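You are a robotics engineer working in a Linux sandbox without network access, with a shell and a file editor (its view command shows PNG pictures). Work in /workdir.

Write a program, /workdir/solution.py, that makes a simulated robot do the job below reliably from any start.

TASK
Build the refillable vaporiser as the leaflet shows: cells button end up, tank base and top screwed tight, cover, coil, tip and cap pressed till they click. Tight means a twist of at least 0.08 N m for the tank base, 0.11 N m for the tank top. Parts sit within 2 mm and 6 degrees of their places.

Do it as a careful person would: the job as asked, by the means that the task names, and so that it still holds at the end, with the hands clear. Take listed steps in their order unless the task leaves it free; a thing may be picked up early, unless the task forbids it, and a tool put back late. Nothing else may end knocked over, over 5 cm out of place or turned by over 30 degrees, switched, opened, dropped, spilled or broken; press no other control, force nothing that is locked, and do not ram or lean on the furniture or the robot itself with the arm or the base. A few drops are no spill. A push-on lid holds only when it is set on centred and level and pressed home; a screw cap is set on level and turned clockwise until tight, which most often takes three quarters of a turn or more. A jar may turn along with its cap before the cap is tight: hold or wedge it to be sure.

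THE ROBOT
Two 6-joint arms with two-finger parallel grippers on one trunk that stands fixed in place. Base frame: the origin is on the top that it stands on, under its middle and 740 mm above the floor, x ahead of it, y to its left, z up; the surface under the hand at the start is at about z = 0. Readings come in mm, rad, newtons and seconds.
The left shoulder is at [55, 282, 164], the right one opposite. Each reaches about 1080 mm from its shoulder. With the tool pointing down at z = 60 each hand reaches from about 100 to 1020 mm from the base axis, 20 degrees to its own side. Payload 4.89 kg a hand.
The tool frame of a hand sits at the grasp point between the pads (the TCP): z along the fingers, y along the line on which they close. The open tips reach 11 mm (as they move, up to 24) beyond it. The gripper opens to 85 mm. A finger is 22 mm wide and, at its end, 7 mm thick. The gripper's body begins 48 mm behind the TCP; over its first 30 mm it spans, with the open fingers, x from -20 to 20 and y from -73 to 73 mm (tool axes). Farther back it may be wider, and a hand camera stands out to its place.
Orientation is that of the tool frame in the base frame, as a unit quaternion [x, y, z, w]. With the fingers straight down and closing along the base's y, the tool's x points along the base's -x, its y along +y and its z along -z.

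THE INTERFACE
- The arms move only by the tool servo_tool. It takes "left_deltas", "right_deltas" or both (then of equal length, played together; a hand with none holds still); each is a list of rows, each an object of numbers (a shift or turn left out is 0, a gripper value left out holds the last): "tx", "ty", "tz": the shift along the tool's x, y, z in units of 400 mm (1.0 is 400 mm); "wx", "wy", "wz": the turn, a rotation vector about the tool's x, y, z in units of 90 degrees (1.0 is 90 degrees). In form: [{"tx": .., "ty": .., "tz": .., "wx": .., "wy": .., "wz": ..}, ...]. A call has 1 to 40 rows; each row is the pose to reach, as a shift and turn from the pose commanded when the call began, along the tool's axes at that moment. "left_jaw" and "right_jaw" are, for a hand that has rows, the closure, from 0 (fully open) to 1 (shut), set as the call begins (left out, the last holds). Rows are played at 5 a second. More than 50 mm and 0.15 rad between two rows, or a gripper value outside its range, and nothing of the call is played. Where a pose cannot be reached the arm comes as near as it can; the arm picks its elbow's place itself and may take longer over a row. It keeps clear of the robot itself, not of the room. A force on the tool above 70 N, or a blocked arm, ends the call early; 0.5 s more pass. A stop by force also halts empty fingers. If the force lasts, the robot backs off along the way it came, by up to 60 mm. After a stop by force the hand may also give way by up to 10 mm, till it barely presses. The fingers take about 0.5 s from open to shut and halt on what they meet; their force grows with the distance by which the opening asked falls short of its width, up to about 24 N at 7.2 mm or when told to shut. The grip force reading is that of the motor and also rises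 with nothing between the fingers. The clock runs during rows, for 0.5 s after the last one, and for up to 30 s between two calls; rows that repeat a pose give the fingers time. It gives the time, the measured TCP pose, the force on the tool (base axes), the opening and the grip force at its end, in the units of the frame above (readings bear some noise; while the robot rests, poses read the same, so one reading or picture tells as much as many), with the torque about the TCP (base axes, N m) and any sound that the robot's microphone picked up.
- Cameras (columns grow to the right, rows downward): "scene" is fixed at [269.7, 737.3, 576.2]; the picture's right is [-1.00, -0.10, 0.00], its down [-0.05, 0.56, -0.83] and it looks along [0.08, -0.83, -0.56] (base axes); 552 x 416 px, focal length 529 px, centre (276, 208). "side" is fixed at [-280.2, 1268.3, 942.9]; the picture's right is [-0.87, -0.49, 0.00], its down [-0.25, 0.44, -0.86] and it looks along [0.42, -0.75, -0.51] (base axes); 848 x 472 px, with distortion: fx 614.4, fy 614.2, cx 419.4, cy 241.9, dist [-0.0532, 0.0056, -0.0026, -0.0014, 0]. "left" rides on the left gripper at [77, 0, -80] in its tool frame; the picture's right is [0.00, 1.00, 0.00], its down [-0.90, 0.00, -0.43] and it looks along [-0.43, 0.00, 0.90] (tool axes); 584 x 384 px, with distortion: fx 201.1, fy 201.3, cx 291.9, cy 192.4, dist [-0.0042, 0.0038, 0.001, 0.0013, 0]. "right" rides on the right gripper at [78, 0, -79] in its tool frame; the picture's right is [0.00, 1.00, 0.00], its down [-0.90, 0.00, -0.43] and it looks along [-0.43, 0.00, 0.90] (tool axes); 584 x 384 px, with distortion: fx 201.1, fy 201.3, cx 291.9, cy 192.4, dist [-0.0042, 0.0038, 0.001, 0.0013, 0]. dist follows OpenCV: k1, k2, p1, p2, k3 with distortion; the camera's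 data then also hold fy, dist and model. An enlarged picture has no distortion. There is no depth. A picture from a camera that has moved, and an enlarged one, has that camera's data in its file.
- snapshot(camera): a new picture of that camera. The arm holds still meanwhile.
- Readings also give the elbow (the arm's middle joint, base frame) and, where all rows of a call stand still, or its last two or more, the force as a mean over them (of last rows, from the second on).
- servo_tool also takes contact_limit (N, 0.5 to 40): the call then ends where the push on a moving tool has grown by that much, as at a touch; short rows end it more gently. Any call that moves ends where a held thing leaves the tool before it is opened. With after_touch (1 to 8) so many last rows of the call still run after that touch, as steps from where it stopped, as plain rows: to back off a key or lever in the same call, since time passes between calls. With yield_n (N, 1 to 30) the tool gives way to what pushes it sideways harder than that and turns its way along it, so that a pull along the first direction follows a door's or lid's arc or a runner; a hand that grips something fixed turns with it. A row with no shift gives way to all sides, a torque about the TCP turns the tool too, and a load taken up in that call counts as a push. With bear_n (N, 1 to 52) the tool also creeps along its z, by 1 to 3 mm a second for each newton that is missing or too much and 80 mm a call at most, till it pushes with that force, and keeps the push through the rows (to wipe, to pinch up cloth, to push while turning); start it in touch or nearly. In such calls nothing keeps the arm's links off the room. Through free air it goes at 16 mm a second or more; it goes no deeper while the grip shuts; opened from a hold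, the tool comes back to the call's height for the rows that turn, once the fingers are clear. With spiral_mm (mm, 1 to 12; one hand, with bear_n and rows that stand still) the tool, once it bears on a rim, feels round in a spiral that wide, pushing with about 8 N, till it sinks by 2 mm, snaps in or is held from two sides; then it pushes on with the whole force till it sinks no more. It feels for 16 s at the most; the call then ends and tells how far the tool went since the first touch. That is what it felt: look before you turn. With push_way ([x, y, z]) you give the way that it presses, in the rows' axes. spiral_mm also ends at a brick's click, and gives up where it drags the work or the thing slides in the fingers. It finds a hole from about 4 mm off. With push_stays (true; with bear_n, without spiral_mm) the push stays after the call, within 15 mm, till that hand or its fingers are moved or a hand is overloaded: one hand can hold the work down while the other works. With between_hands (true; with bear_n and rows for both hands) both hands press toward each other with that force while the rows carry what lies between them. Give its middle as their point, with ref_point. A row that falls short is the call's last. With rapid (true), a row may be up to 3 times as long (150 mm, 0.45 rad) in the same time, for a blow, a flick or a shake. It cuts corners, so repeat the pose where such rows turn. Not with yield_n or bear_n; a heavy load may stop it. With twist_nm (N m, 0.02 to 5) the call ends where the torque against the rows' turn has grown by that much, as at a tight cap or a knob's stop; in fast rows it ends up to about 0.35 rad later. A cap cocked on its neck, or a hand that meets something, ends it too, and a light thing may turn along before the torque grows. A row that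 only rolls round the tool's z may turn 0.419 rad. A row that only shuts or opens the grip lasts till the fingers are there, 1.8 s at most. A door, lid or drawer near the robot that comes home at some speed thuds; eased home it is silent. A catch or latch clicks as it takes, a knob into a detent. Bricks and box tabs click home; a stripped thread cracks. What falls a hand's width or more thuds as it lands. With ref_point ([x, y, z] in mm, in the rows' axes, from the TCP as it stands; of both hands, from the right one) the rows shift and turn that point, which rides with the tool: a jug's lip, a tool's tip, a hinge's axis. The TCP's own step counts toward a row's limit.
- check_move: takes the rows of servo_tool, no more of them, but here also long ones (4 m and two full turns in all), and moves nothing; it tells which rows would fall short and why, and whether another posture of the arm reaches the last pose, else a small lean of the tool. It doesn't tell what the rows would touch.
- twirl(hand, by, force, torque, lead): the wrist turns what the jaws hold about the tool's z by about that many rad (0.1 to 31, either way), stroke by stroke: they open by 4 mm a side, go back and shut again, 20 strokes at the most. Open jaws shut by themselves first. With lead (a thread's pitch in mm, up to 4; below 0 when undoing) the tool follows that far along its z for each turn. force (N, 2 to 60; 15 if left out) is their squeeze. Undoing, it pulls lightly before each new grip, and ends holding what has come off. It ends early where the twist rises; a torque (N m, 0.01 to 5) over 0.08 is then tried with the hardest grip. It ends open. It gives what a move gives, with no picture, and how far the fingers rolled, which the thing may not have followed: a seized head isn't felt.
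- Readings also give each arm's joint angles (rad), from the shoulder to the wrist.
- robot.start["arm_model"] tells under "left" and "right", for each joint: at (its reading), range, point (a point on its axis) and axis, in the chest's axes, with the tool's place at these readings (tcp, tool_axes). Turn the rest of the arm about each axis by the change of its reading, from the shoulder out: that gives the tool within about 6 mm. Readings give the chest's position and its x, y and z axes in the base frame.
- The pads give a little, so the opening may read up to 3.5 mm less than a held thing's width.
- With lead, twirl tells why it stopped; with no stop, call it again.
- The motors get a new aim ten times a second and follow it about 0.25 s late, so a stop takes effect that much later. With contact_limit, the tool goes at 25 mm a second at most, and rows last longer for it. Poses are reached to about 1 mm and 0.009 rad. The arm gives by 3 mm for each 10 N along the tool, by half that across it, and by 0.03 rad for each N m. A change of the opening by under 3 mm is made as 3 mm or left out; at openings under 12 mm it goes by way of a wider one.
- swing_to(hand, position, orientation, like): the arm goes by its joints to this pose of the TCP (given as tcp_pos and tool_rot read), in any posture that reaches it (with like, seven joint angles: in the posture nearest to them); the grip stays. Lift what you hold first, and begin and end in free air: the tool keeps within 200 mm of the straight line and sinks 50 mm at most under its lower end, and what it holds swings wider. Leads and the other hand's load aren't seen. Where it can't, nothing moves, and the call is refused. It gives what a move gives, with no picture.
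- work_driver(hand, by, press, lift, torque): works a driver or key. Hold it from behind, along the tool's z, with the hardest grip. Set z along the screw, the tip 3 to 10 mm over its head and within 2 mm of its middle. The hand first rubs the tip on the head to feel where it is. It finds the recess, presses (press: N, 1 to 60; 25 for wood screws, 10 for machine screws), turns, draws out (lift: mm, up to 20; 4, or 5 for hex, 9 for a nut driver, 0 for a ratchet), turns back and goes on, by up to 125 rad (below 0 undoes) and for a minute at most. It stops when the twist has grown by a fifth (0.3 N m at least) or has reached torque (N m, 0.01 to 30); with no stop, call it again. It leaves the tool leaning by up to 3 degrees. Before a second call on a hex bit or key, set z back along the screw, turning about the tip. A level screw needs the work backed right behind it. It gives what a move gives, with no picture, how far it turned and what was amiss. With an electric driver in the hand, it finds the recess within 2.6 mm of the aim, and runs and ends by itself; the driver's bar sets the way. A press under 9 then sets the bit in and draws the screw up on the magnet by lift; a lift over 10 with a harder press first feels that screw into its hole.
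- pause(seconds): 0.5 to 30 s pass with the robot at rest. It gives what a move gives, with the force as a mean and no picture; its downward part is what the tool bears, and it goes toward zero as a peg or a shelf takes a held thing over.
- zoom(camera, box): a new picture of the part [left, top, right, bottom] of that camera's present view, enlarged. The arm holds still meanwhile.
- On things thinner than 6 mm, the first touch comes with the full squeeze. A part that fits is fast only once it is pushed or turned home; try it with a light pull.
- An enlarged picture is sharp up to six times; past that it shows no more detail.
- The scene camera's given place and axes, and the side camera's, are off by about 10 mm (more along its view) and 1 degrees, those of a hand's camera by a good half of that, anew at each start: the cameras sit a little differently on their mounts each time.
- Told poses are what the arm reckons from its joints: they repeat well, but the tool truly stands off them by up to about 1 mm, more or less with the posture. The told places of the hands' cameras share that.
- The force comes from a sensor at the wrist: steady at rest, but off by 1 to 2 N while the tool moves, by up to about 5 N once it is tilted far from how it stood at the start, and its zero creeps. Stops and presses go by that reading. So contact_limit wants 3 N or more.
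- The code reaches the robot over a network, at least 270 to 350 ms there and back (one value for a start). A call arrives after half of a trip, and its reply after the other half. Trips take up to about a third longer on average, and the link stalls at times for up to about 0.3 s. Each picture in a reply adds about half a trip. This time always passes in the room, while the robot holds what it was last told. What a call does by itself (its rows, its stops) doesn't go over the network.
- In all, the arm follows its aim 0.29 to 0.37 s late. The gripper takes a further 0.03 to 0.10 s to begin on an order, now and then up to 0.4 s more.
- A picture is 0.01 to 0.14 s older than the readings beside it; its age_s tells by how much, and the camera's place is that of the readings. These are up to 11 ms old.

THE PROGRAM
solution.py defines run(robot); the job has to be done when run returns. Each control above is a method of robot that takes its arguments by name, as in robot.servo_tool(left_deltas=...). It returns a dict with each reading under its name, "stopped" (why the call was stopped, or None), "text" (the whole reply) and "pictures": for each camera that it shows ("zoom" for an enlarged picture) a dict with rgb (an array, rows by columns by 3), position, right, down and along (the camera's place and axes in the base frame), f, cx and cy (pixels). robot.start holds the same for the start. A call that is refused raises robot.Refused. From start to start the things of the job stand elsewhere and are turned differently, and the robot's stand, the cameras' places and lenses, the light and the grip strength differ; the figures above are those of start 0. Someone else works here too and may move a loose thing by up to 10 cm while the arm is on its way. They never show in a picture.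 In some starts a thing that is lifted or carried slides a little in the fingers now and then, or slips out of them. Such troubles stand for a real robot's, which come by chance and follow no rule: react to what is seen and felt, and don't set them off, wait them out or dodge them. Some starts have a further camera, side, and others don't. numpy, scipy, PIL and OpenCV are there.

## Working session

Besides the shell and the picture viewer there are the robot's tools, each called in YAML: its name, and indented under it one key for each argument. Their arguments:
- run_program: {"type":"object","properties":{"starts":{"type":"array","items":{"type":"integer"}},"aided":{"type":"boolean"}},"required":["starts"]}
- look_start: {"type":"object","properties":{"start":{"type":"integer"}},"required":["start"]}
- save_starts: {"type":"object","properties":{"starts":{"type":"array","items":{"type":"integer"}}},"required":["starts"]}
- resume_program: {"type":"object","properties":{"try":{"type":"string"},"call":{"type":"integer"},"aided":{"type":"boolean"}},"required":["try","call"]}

Start 0 reads:
t: 0.0
left_tcp_pos: [490.9, 271.7, 360.0]
left_tool_rot: [0.001, 1.0, 0.0, 0.0]
left_contact_force: [0.0, 0.0, 0.0]
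left_torque: [0.0, 0.0, 0.0]
left_gripper_width: 85.1
left_gripper_force: 0.0
left_joint angles: [0.033, -0.133, 0.0, 1.662, 1.529, 1.571, 0.031]
left_elbow: [3.0, 415.0, 585.0]
right_tcp_pos: [461.8, -109.7, 374.4]
right_tool_rot: [0.0, 1.0, 0.0, 0.0]
right_contact_force: [0.0, 0.0, 0.0]
right_torque: [0.0, 0.0, 0.0]
right_gripper_width: 85.1
right_gripper_force: 0.0
right_joint angles: [0.389, -0.003, 0.0, 1.504, 1.501, 1.571, 0.391]
right_elbow: [56.1, -413.9, 589.1]
chest position: [-0.0, 0.2, 164.1]
chest axes: [[1.0, 0.0, 0.0], [0.0, 1.0, 0.0], [0.0, 0.0, 1.0]]
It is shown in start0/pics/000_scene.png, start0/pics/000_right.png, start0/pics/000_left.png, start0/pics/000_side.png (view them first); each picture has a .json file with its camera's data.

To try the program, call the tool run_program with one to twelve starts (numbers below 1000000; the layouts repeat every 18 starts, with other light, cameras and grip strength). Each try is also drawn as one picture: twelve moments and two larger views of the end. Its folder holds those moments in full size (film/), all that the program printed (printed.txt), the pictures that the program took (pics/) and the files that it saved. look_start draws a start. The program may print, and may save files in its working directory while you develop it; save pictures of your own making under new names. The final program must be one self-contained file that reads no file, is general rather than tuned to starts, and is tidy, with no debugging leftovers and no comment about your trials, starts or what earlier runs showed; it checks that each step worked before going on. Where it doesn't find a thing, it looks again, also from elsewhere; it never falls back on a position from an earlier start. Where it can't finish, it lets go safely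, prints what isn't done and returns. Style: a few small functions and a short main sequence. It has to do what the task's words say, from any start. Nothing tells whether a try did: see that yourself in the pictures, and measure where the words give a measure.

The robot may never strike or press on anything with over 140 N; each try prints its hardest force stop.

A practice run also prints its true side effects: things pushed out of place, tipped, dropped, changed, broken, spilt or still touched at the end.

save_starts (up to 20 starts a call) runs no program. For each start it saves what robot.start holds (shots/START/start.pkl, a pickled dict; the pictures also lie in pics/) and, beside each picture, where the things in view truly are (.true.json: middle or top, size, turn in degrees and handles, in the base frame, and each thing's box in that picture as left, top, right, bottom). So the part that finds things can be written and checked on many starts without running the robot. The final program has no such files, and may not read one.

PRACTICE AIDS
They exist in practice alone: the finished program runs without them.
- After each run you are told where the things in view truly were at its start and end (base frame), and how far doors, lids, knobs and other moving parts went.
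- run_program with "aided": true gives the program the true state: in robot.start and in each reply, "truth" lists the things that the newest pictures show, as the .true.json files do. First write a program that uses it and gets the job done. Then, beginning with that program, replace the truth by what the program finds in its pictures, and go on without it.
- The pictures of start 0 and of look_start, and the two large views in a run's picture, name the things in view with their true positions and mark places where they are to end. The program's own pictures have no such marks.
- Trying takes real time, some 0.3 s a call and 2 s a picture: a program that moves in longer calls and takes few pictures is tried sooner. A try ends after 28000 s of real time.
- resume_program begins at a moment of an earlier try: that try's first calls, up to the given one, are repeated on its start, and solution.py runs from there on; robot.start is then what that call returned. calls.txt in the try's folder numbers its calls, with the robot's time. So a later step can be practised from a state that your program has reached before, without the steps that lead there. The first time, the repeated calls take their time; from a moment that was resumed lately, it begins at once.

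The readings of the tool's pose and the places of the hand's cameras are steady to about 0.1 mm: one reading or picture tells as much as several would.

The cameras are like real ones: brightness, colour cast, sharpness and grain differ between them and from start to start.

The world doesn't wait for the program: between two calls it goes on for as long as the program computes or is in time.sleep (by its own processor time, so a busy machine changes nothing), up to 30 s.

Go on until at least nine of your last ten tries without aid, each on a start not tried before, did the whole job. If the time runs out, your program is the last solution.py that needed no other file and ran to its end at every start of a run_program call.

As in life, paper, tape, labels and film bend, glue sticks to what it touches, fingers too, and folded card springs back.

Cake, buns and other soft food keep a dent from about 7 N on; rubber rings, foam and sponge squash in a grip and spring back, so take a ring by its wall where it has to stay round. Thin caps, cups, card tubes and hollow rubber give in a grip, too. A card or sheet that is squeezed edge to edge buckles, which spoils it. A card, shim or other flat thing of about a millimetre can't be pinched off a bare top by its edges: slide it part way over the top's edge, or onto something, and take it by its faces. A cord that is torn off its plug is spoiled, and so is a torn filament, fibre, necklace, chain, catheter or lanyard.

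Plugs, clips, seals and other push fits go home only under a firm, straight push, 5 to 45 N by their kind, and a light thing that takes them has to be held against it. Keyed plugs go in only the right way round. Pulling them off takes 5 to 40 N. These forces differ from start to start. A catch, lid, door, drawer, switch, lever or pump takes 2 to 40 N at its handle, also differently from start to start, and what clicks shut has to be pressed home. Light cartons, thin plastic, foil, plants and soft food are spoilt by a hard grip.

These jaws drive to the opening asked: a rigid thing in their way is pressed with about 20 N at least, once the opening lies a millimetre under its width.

```bash
cd /workdir; ls -laR . | head -60; cat start0/pics/*.json; nproc; free -g; python3 -c "import cv2, scipy, numpy; print(cv2.__version__, scipy.__version__, numpy.__version__)"; pip list 2>/dev/null
```

```text
.:
total 16
drwxr-xr-x  4 agent agent 4096 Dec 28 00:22 .
drwxr-xr-x 22 root  root  4096 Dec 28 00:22 ..
drwxr-xr-x  2 agent agent 4096 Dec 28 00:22 pics
drwxr-xr-x  3 agent agent 4096 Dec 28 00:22 start0

./pics:
total 8
drwxr-xr-x 2 agent agent 4096 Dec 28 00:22 .
drwxr-xr-x 4 agent agent 4096 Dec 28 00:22 ..

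./start0:
total 12
drwxr-xr-x 3 agent agent 4096 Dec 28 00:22 .
drwxr-xr-x 4 agent agent 4096 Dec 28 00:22 ..
drwxr-xr-x 2 agent agent 4096 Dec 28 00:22 pics

./start0/pics:
total 1576
drwxr-xr-x 2 agent agent   4096 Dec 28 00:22 .
drwxr-xr-x 3 agent agent   4096 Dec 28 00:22 ..
-rw-r--r-- 1 agent agent    270 Jan  1  1970 000_left.json
-rw-r--r-- 1 agent agent 373700 Jan  1  1970 000_left.png
-rw-r--r-- 1 agent agent    269 Jan  1  1970 000_right.json
-rw-r--r-- 1 agent agent 284597 Jan  1  1970 000_right.png
-rw-r--r-- 1 agent agent    196 Jan  1  1970 000_scene.json
-rw-r--r-- 1 agent agent 366938 Jan  1  1970 000_scene.png
-rw-r--r-- 1 agent agent    278 Jan  1  1970 000_side.json
-rw-r--r-- 1 agent agent 553923 Jan  1  1970 000_side.png
{"position": [412.2, 271.5, 439.8], "right": [0.0015, 1.0, 0.0004], "down": [0.9023, -0.0015, 0.4311], "along": [0.4311, -0.0003, -0.9023], "f": 201.1, "cx": 291.9, "cy": 192.4, "fy": 201.3, "dist": [-0.0042, 0.0038, 0.001, 0.0013, 0], "model": "radial", "age_s": 0.051}{"position": [383.4, -110.6, 453.7], "right": [0.0008, 1.0, 0.0014], "down": [0.9025, -0.0014, 0.4308], "along": [0.4308, 0.0009, -0.9025], "f": 201.1, "cx": 291.9, "cy": 192.4, "fy": 201.3, "dist": [-0.0042, 0.0038, 0.001, 0.0013, 0], "model": "radial", "age_s": 0.03}{"position": [269.7, 737.3, 576.2], "right": [-0.9954, -0.0955, 0.0], "down": [-0.0533, 0.5557, -0.8297], "along": [0.0792, -0.8259, -0.5583], "f": 529.4, "cx": 276.0, "cy": 208.0, "age_s": 0.078}{"position": [-280.2, 1268.3, 942.9], "right": [-0.8695, -0.4939, 0.0], "down": [-0.2521, 0.4439, -0.8599], "along": [0.4247, -0.7477, -0.5105], "f": 614.4, "cx": 419.4, "cy": 241.9, "fy": 614.2, "dist": [-0.0532, 0.0056, -0.0026, -0.0014, 0], "model": "radial", "age_s": 0.078}2
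               total        used        free      shared  buff/cache   available
Mem:               3           0           3           0           0           3
Swap:              0           0           0
4.12.0 1.16.1 2.3.5
```

View /workdir/start0/pics/000_scene.png

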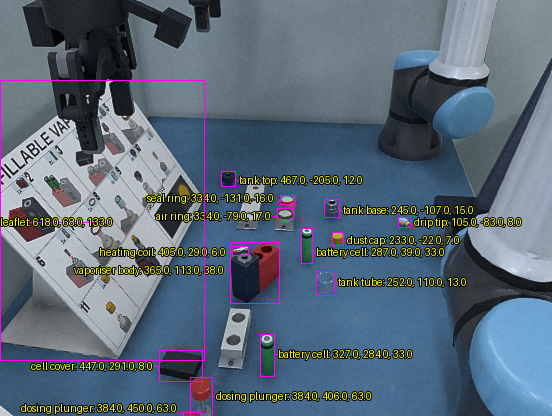

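View /workdir/start0/pics/000_right.png

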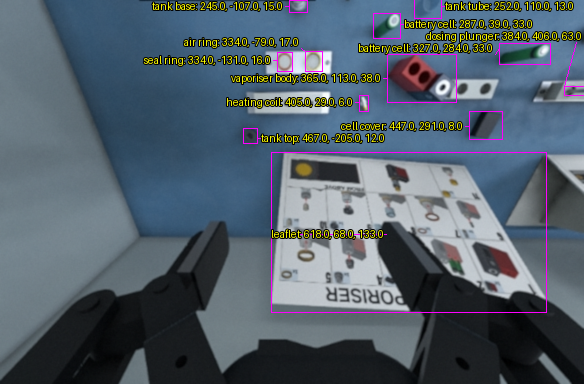

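View /workdir/start0/pics/000_left.png

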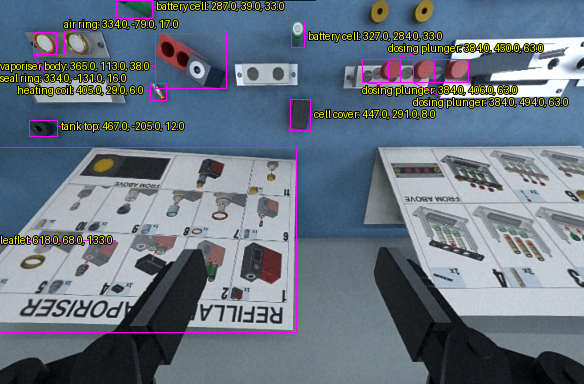

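View /workdir/start0/pics/000_side.png

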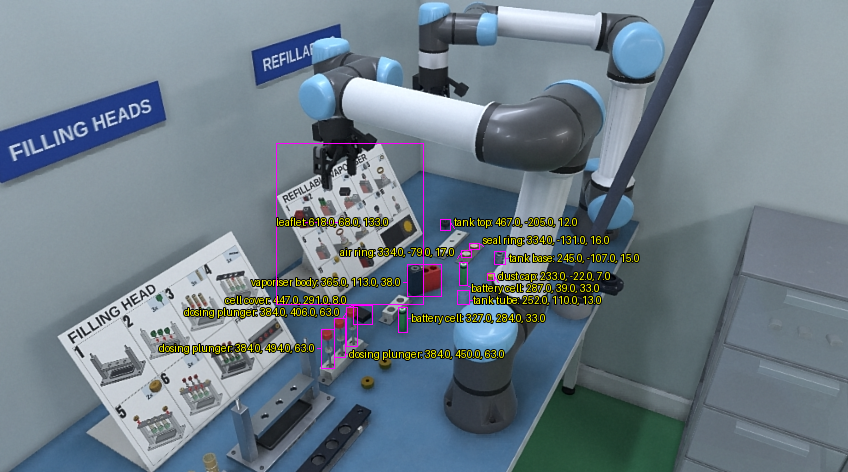

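save_starts:
  starts: [0,1,2,3,4,5,6,7,8,9,10,11,12,13,14,15,16,17]

```text
shots/0: start.pkl, pics/000_scene.true.json, pics/000_right.true.json, pics/000_left.true.json, pics/000_side.true.json
shots/1: start.pkl, pics/000_scene.true.json, pics/000_right.true.json, pics/000_left.true.json, pics/000_side.true.json
shots/2: start.pkl, pics/000_scene.true.json, pics/000_right.true.json, pics/000_left.true.json, pics/000_side.true.json
shots/3: start.pkl, pics/000_scene.true.json, pics/000_right.true.json, pics/000_left.true.json, pics/000_side.true.json
shots/4: start.pkl, pics/000_scene.true.json, pics/000_right.true.json, pics/000_left.true.json, pics/000_side.true.json
shots/5: start.pkl, pics/000_scene.true.json, pics/000_right.true.json, pics/000_left.true.json, pics/000_side.true.json
shots/6: start.pkl, pics/000_scene.true.json, pics/000_right.true.json, pics/000_left.true.json, pics/000_side.true.json
shots/7: start.pkl, pics/000_scene.true.json, pics/000_right.true.json, pics/000_left.true.json, pics/000_side.true.json
shots/8: start.pkl, pics/000_scene.true.json, pics/000_right.true.json, pics/000_left.true.json, pics/000_side.true.json
shots/9: start.pkl, pics/000_scene.true.json, pics/000_right.true.json, pics/000_left.true.json, pics/000_side.true.json
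shots/10: start.pkl, pics/000_scene.true.json, pics/000_right.true.json, pics/000_left.true.json, pics/000_side.true.json
shots/11: start.pkl, pics/000_scene.true.json, pics/000_right.true.json, pics/000_left.true.json, pics/000_side.true.json
shots/12: start.pkl, pics/000_scene.true.json, pics/000_right.true.json, pics/000_left.true.json, pics/000_side.true.json
shots/13: start.pkl, pics/000_scene.true.json, pics/000_right.true.json, pics/000_left.true.json, pics/000_side.true.json
shots/14: start.pkl, pics/000_scene.true.json, pics/000_right.true.json, pics/000_left.true.json, pics/000_side.true.json
shots/15: start.pkl, pics/000_scene.true.json, pics/000_right.true.json, pics/000_left.true.json, pics/000_side.true.json
shots/16: start.pkl, pics/000_scene.true.json, pics/000_right.true.json, pics/000_left.true.json, pics/000_side.true.json
shots/17: start.pkl, pics/000_scene.true.json, pics/000_right.true.json, pics/000_left.true.json, pics/000_side.true.json
```

```bash
cd /workdir; ls shots/0 shots/0/pics; cat shots/0/pics/000_scene.true.json; echo; cat shots/0/pics/000_left.true.json; python3 -c "
import pickle
s=pickle.load(open('shots/0/start.pkl','rb'))
for k,v in s.items():
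    if k=='pictures':
        for c,p in v.items(): print(c,{a:(b if a!='rgb' else b.shape) for a,b in p.items()})
    else: print(k,repr(v))
"
```

```text
shots/0:
pics
start.pkl

shots/0/pics:
000_left.json
000_left.png
000_left.true.json
000_right.json
000_right.png
000_right.true.json
000_scene.json
000_scene.png
000_scene.true.json
000_side.json
000_side.png
000_side.true.json
{"time_s": 0.0, "things": [{"name": "vaporiser body", "centre": [365.0, 113.0, 38.0], "size": [84.0, 32.0, 76.0], "yaw": 58.0, "tilt": 0, "foot_top_z": [0.0, 76.0], "box": [230, 242, 279, 303]}, {"name": "battery cell", "centre": [327.0, 284.0, 33.0], "size": [18.0, 18.0, 65.0], "yaw": 132.0, "tilt": 0, "foot_top_z": [0.0, 65.0], "box": [260, 334, 274, 376]}, {"name": "battery cell", "centre": [287.0, 39.0, 33.0], "size": [18.0, 18.0, 65.0], "yaw": -77.0, "tilt": 0, "foot_top_z": [0.0, 65.0], "box": [301, 228, 312, 263]}, {"name": "air ring", "centre": [334.0, -79.0, 17.0], "size": [31.0, 31.0, 7.0], "yaw": -89.0, "tilt": 1, "foot_top_z": [13.0, 21.0], "box": [277, 208, 293, 219]}, {"name": "seal ring", "centre": [334.0, -131.0, 16.0], "size": [29.0, 29.0, 4.0], "yaw": -90.0, "tilt": 0, "foot_top_z": [14.0, 18.0], "box": [280, 195, 294, 204]}, {"name": "tank tube", "centre": [252.0, 110.0, 13.0], "size": [28.0, 28.0, 26.0], "yaw": 132.0, "tilt": 0, "foot_top_z": [0.0, 26.0], "box": [316, 271, 334, 295]}, {"name": "cell cover", "centre": [447.0, 291.0, 8.0], "size": [51.0, 32.0, 16.0], "yaw": -8.0, "tilt": 0, "foot_top_z": [0.0, 16.0], "box": [159, 350, 202, 381]}, {"name": "tank base", "centre": [245.0, -107.0, 15.0], "size": [30.0, 30.0, 30.0], "yaw": 160.0, "tilt": 0, "foot_top_z": [0.0, 31.0], "box": [324, 199, 339, 217]}, {"name": "heating coil", "centre": [405.0, 29.0, 6.0], "size": [12.0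, 12.0, 27.0], "yaw": -63.0, "tilt": 90, "foot_top_z": [0.0, 12.0], "box": [232, 246, 248, 255]}, {"name": "tank top", "centre": [467.0, -205.0, 12.0], "size": [30.0, 30.0, 24.0], "yaw": 139.0, "tilt": 0, "foot_top_z": [0.0, 24.0], "box": [221, 171, 235, 186]}, {"name": "drip tip", "centre": [105.0, -83.0, 8.0], "size": [15.0, 15.0, 22.0], "yaw": 130.0, "tilt": 90, "foot_top_z": [0.0, 15.0], "box": [398, 217, 410, 227]}, {"name": "dust cap", "centre": [233.0, -22.0, 7.0], "size": [21.0, 21.0, 14.0], "yaw": 60.0, "tilt": 0, "foot_top_z": [0.0, 14.0], "box": [332, 232, 343, 245]}, {"name": "dosing plunger", "centre": [384.0, 406.0, 63.0], "size": [22.0, 22.0, 114.0], "yaw": -90.0, "tilt": 0, "foot_top_z": [6.0, 120.0], "box": [190, 377, 212, 416]}, {"name": "dosing plunger", "centre": [384.0, 450.0, 63.0], "size": [22.0, 22.0, 114.0], "yaw": -90.0, "tilt": 0, "foot_top_z": [6.0, 120.0], "box": [183, 412, 200, 416]}, {"name": "leaflet", "centre": [618.0, 68.0, 133.0], "size": [420.0, 193.0, 265.0], "yaw": -94.0, "tilt": 0, "foot_top_z": [0.0, 265.0], "box": [0, 80, 204, 360]}, {"name": "dosing plunger", "centre": [384.0, 494.0, 63.0], "size": [22.0, 22.0, 114.0], "yaw": -90.0, "tilt": 0, "foot_top_z": [6.0, 120.0]}]}
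{"time_s": 0.0, "things": [{"name": "vaporiser body", "centre": [365.0, 113.0, 38.0], "size": [84.0, 32.0, 76.0], "yaw": 58.0, "tilt": 0, "foot_top_z": [0.0, 76.0], "box": [155, 33, 226, 88]}, {"name": "battery cell", "centre": [327.0, 284.0, 33.0], "size": [18.0, 18.0, 65.0], "yaw": 132.0, "tilt": 0, "foot_top_z": [0.0, 65.0], "box": [291, 21, 304, 47]}, {"name": "battery cell", "centre": [287.0, 39.0, 33.0], "size": [18.0, 18.0, 65.0], "yaw": -77.0, "tilt": 0, "foot_top_z": [0.0, 65.0], "box": [116, 0, 152, 18]}, {"name": "air ring", "centre": [334.0, -79.0, 17.0], "size": [31.0, 31.0, 7.0], "yaw": -89.0, "tilt": 1, "foot_top_z": [13.0, 21.0], "box": [64, 31, 89, 55]}, {"name": "seal ring", "centre": [334.0, -131.0, 16.0], "size": [29.0, 29.0, 4.0], "yaw": -90.0, "tilt": 0, "foot_top_z": [14.0, 18.0], "box": [33, 32, 56, 54]}, {"name": "tank tube", "centre": [252.0, 110.0, 13.0], "size": [28.0, 28.0, 26.0], "yaw": 132.0, "tilt": 0, "foot_top_z": [0.0, 26.0]}, {"name": "cell cover", "centre": [447.0, 291.0, 8.0], "size": [51.0, 32.0, 16.0], "yaw": -8.0, "tilt": 0, "foot_top_z": [0.0, 16.0], "box": [290, 99, 310, 130]}, {"name": "tank base", "centre": [245.0, -107.0, 15.0], "size": [30.0, 30.0, 30.0], "yaw": 160.0, "tilt": 0, "foot_top_z": [0.0, 31.0]}, {"name": "heating coil", "centre": [405.0, 29.0, 6.0], "size": [12.0, 12.0, 27.0], "yaw": -63.0, "tilt": 90, "foot_top_z": [0.0, 12.0], "box": [150, 83, 166, 100]}, {"name": "tank top", "centre": [467.0, -205.0, 12.0], "size": [30.0, 30.0, 24.0], "yaw": 139.0, "tilt": 0, "foot_top_z": [0.0, 24.0], "box": [29, 120, 57, 136]}, {"name": "drip tip", "centre": [105.0, -83.0, 8.0], "size": [15.0, 15.0, 22.0], "yaw": 130.0, "tilt": 90, "foot_top_z": [0.0, 15.0]}, {"name": "dust cap", "centre": [233.0, -22.0, 7.0], "size": [21.0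, 21.0, 14.0], "yaw": 60.0, "tilt": 0, "foot_top_z": [0.0, 14.0]}, {"name": "dosing plunger", "centre": [384.0, 406.0, 63.0], "size": [22.0, 22.0, 114.0], "yaw": -90.0, "tilt": 0, "foot_top_z": [6.0, 120.0], "box": [362, 59, 400, 82]}, {"name": "dosing plunger", "centre": [384.0, 450.0, 63.0], "size": [22.0, 22.0, 114.0], "yaw": -90.0, "tilt": 0, "foot_top_z": [6.0, 120.0], "box": [388, 59, 434, 82]}, {"name": "leaflet", "centre": [618.0, 68.0, 133.0], "size": [420.0, 193.0, 265.0], "yaw": -94.0, "tilt": 0, "foot_top_z": [0.0, 265.0], "box": [-3, 147, 296, 332]}, {"name": "dosing plunger", "centre": [384.0, 494.0, 63.0], "size": [22.0, 22.0, 114.0], "yaw": -90.0, "tilt": 0, "foot_top_z": [6.0, 120.0], "box": [413, 59, 468, 82]}]}stopped None
text 't: 0.0\nleft_tcp_pos: [490.9, 271.7, 360.0]\nleft_tool_rot: [0.001, 1.0, 0.0, 0.0]\nleft_contact_force: [0.0, 0.0, 0.0]\nleft_torque: [0.0, 0.0, 0.0]\nleft_gripper_width: 85.1\nleft_gripper_force: 0.0\nleft_joint angles: [0.033, -0.133, 0.0, 1.662, 1.529, 1.571, 0.031]\nleft_elbow: [3.0, 415.0, 585.0]\nright_tcp_pos: [461.8, -109.7, 374.4]\nright_tool_rot: [0.0, 1.0, 0.0, 0.0]\nright_contact_force: [0.0, 0.0, 0.0]\nright_torque: [0.0, 0.0, 0.0]\nright_gripper_width: 85.1\nright_gripper_force: 0.0\nright_joint angles: [0.389, -0.003, 0.0, 1.504, 1.501, 1.571, 0.391]\nright_elbow: [56.1, -413.9, 589.1]\nchest position: [-0.0, 0.2, 164.1]\nchest axes: [[1.0, 0.0, 0.0], [0.0, 1.0, 0.0], [0.0, 0.0, 1.0]]'
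t 0.0
left_tcp_pos [490.9, 271.7, 360.0]
left_tool_rot [0.001, 1.0, 0.0, 0.0]
left_contact_force [0.0, 0.0, 0.0]
left_torque [0.0, 0.0, 0.0]
left_gripper_width 85.1
left_gripper_force 0.0
left_joint angles [0.033, -0.133, 0.0, 1.662, 1.529, 1.571, 0.031]
left_elbow [3.0, 415.0, 585.0]
right_tcp_pos [461.8, -109.7, 374.4]
right_tool_rot [0.0, 1.0, 0.0, 0.0]
right_contact_force [0.0, 0.0, 0.0]
right_torque [0.0, 0.0, 0.0]
right_gripper_width 85.1
right_gripper_force 0.0
right_joint angles [0.389, -0.003, 0.0, 1.504, 1.501, 1.571, 0.391]
right_elbow [56.1, -413.9, 589.1]
chest position [-0.0, 0.2, 164.1]
chest axes [[1.0, 0.0, 0.0], [0.0, 1.0, 0.0], [0.0, 0.0, 1.0]]
scene {'position': array([269.7, 737.3, 576.2]), 'right': array([-0.9954, -0.0955,  0.    ]), 'down': array([-0.0533,  0.5557, -0.8297]), 'along': array([ 0.0792, -0.8259, -0.5583]), 'f': 529.4, 'cx': 276.0, 'cy': 208.0, 'age_s': 0.078, 'rgb': (416, 552, 3)}
right {'position': array([ 383.4, -110.6,  453.7]), 'right': array([8.0e-04, 1.0e+00, 1.4e-03]), 'down': array([ 0.9025, -0.0014,  0.4308]), 'along': array([ 4.308e-01,  9.000e-04, -9.025e-01]), 'f': 201.1, 'cx': 291.9, 'cy': 192.4, 'fy': 201.3, 'dist': array([-0.0042,  0.0038,  0.001 ,  0.0013,  0.    ]), 'model': 'radial', 'age_s': 0.03, 'rgb': (384, 584, 3)}
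left {'position': array([412.2, 271.5, 439.8]), 'right': array([1.5e-03, 1.0e+00, 4.0e-04]), 'down': array([ 0.9023, -0.0015,  0.4311]), 'along': array([ 4.311e-01, -3.000e-04, -9.023e-01]), 'f': 201.1, 'cx': 291.9, 'cy': 192.4, 'fy': 201.3, 'dist': array([-0.0042,  0.0038,  0.001 ,  0.0013,  0.    ]), 'model': 'radial', 'age_s': 0.051, 'rgb': (384, 584, 3)}
side {'position': array([-280.2, 1268.3,  942.9]), 'right': array([-0.8695, -0.4939,  0.    ]), 'down': array([-0.2521,  0.4439, -0.8599]), 'along': array([ 0.4247, -0.7477, -0.5105]), 'f': 614.4, 'cx': 419.4, 'cy': 241.9, 'fy': 614.2, 'dist': array([-0.0532,  0.0056, -0.0026, -0.0014,  0.    ]), 'model': 'radial', 'age_s': 0.078, 'rgb': (472, 848, 3)}
arm_model {'left': {'at': [0.03246, -0.13334, 0.0, 1.66155, 1.52908, 1.56992, 0.03142], 'range': [[-2.96706, 2.96706], [-1.65806, 1.95477], [0.0, 0.0], [0.03491, 2.86234], [-1.15192, 4.76475], [-2.96706, 2.96706], [-3.05433, 3.05433]], 'point': [[60.0, 420.0, 0.0], [55.5, 282.1, 0.0], [55.5, 282.1, 0.0], [3.3, 414.8, 421.3], [394.7, 402.1, 437.9], [390.6, 275.2, 437.9], [490.7, 271.9, 338.0]], 'axis': [[0.0, 0.0, -1.0], [0.0325, 0.9995, 0.0], [0.0, 0.0, 0.0], [0.0325, 0.9995, 0.0], [-0.0325, -0.9995, 0.0], [0.9995, -0.0325, 0.0008], [-0.0008, 0.0009, 1.0]], 'slides': [False, False, False, False, False, False, False], 'tcp': [490.8, 271.7, 196.0], 'tool_axes': [[-1.0, 0.001, -0.0008], [0.001, 1.0, -0.0009], [0.0008, -0.0009, -1.0]]}, 'right': {'at': [0.39008, -0.00367, 0.0, 1.50447, 1.50133, 1.57062, 0.39026], 'range': [[-2.96706, 2.96706], [-1.65806, 1.95477], [0.0, 0.0], [0.03491, 2.86234], [-1.15192, 4.76475], [-2.96706, 2.96706], [-3.05433, 3.05433]], 'point': [[60.0, -420.0, 0.0], [7.5, -292.4, 0.0], [7.5, -292.4, 0.0], [55.9, -414.1, 425.0], [417.6, -265.4, 452.4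], [369.3, -148.0, 452.4], [461.8, -109.9, 352.5]], 'axis': [[0.0, 0.0, 1.0], [-0.3802, 0.9249, 0.0], [0.0, 0.0, 0.0], [-0.3802, 0.9249, 0.0], [0.3802, -0.9249, 0.0], [-0.9249, -0.3802, -0.0004], [0.0003, 0.0003, -1.0]], 'slides': [False, False, False, False, False, False, False], 'tcp': [461.9, -109.9, 210.4], 'tool_axes': [[-1.0, 0.0002, -0.0003], [0.0002, 1.0, 0.0003], [0.0003, 0.0003, -1.0]]}}
```

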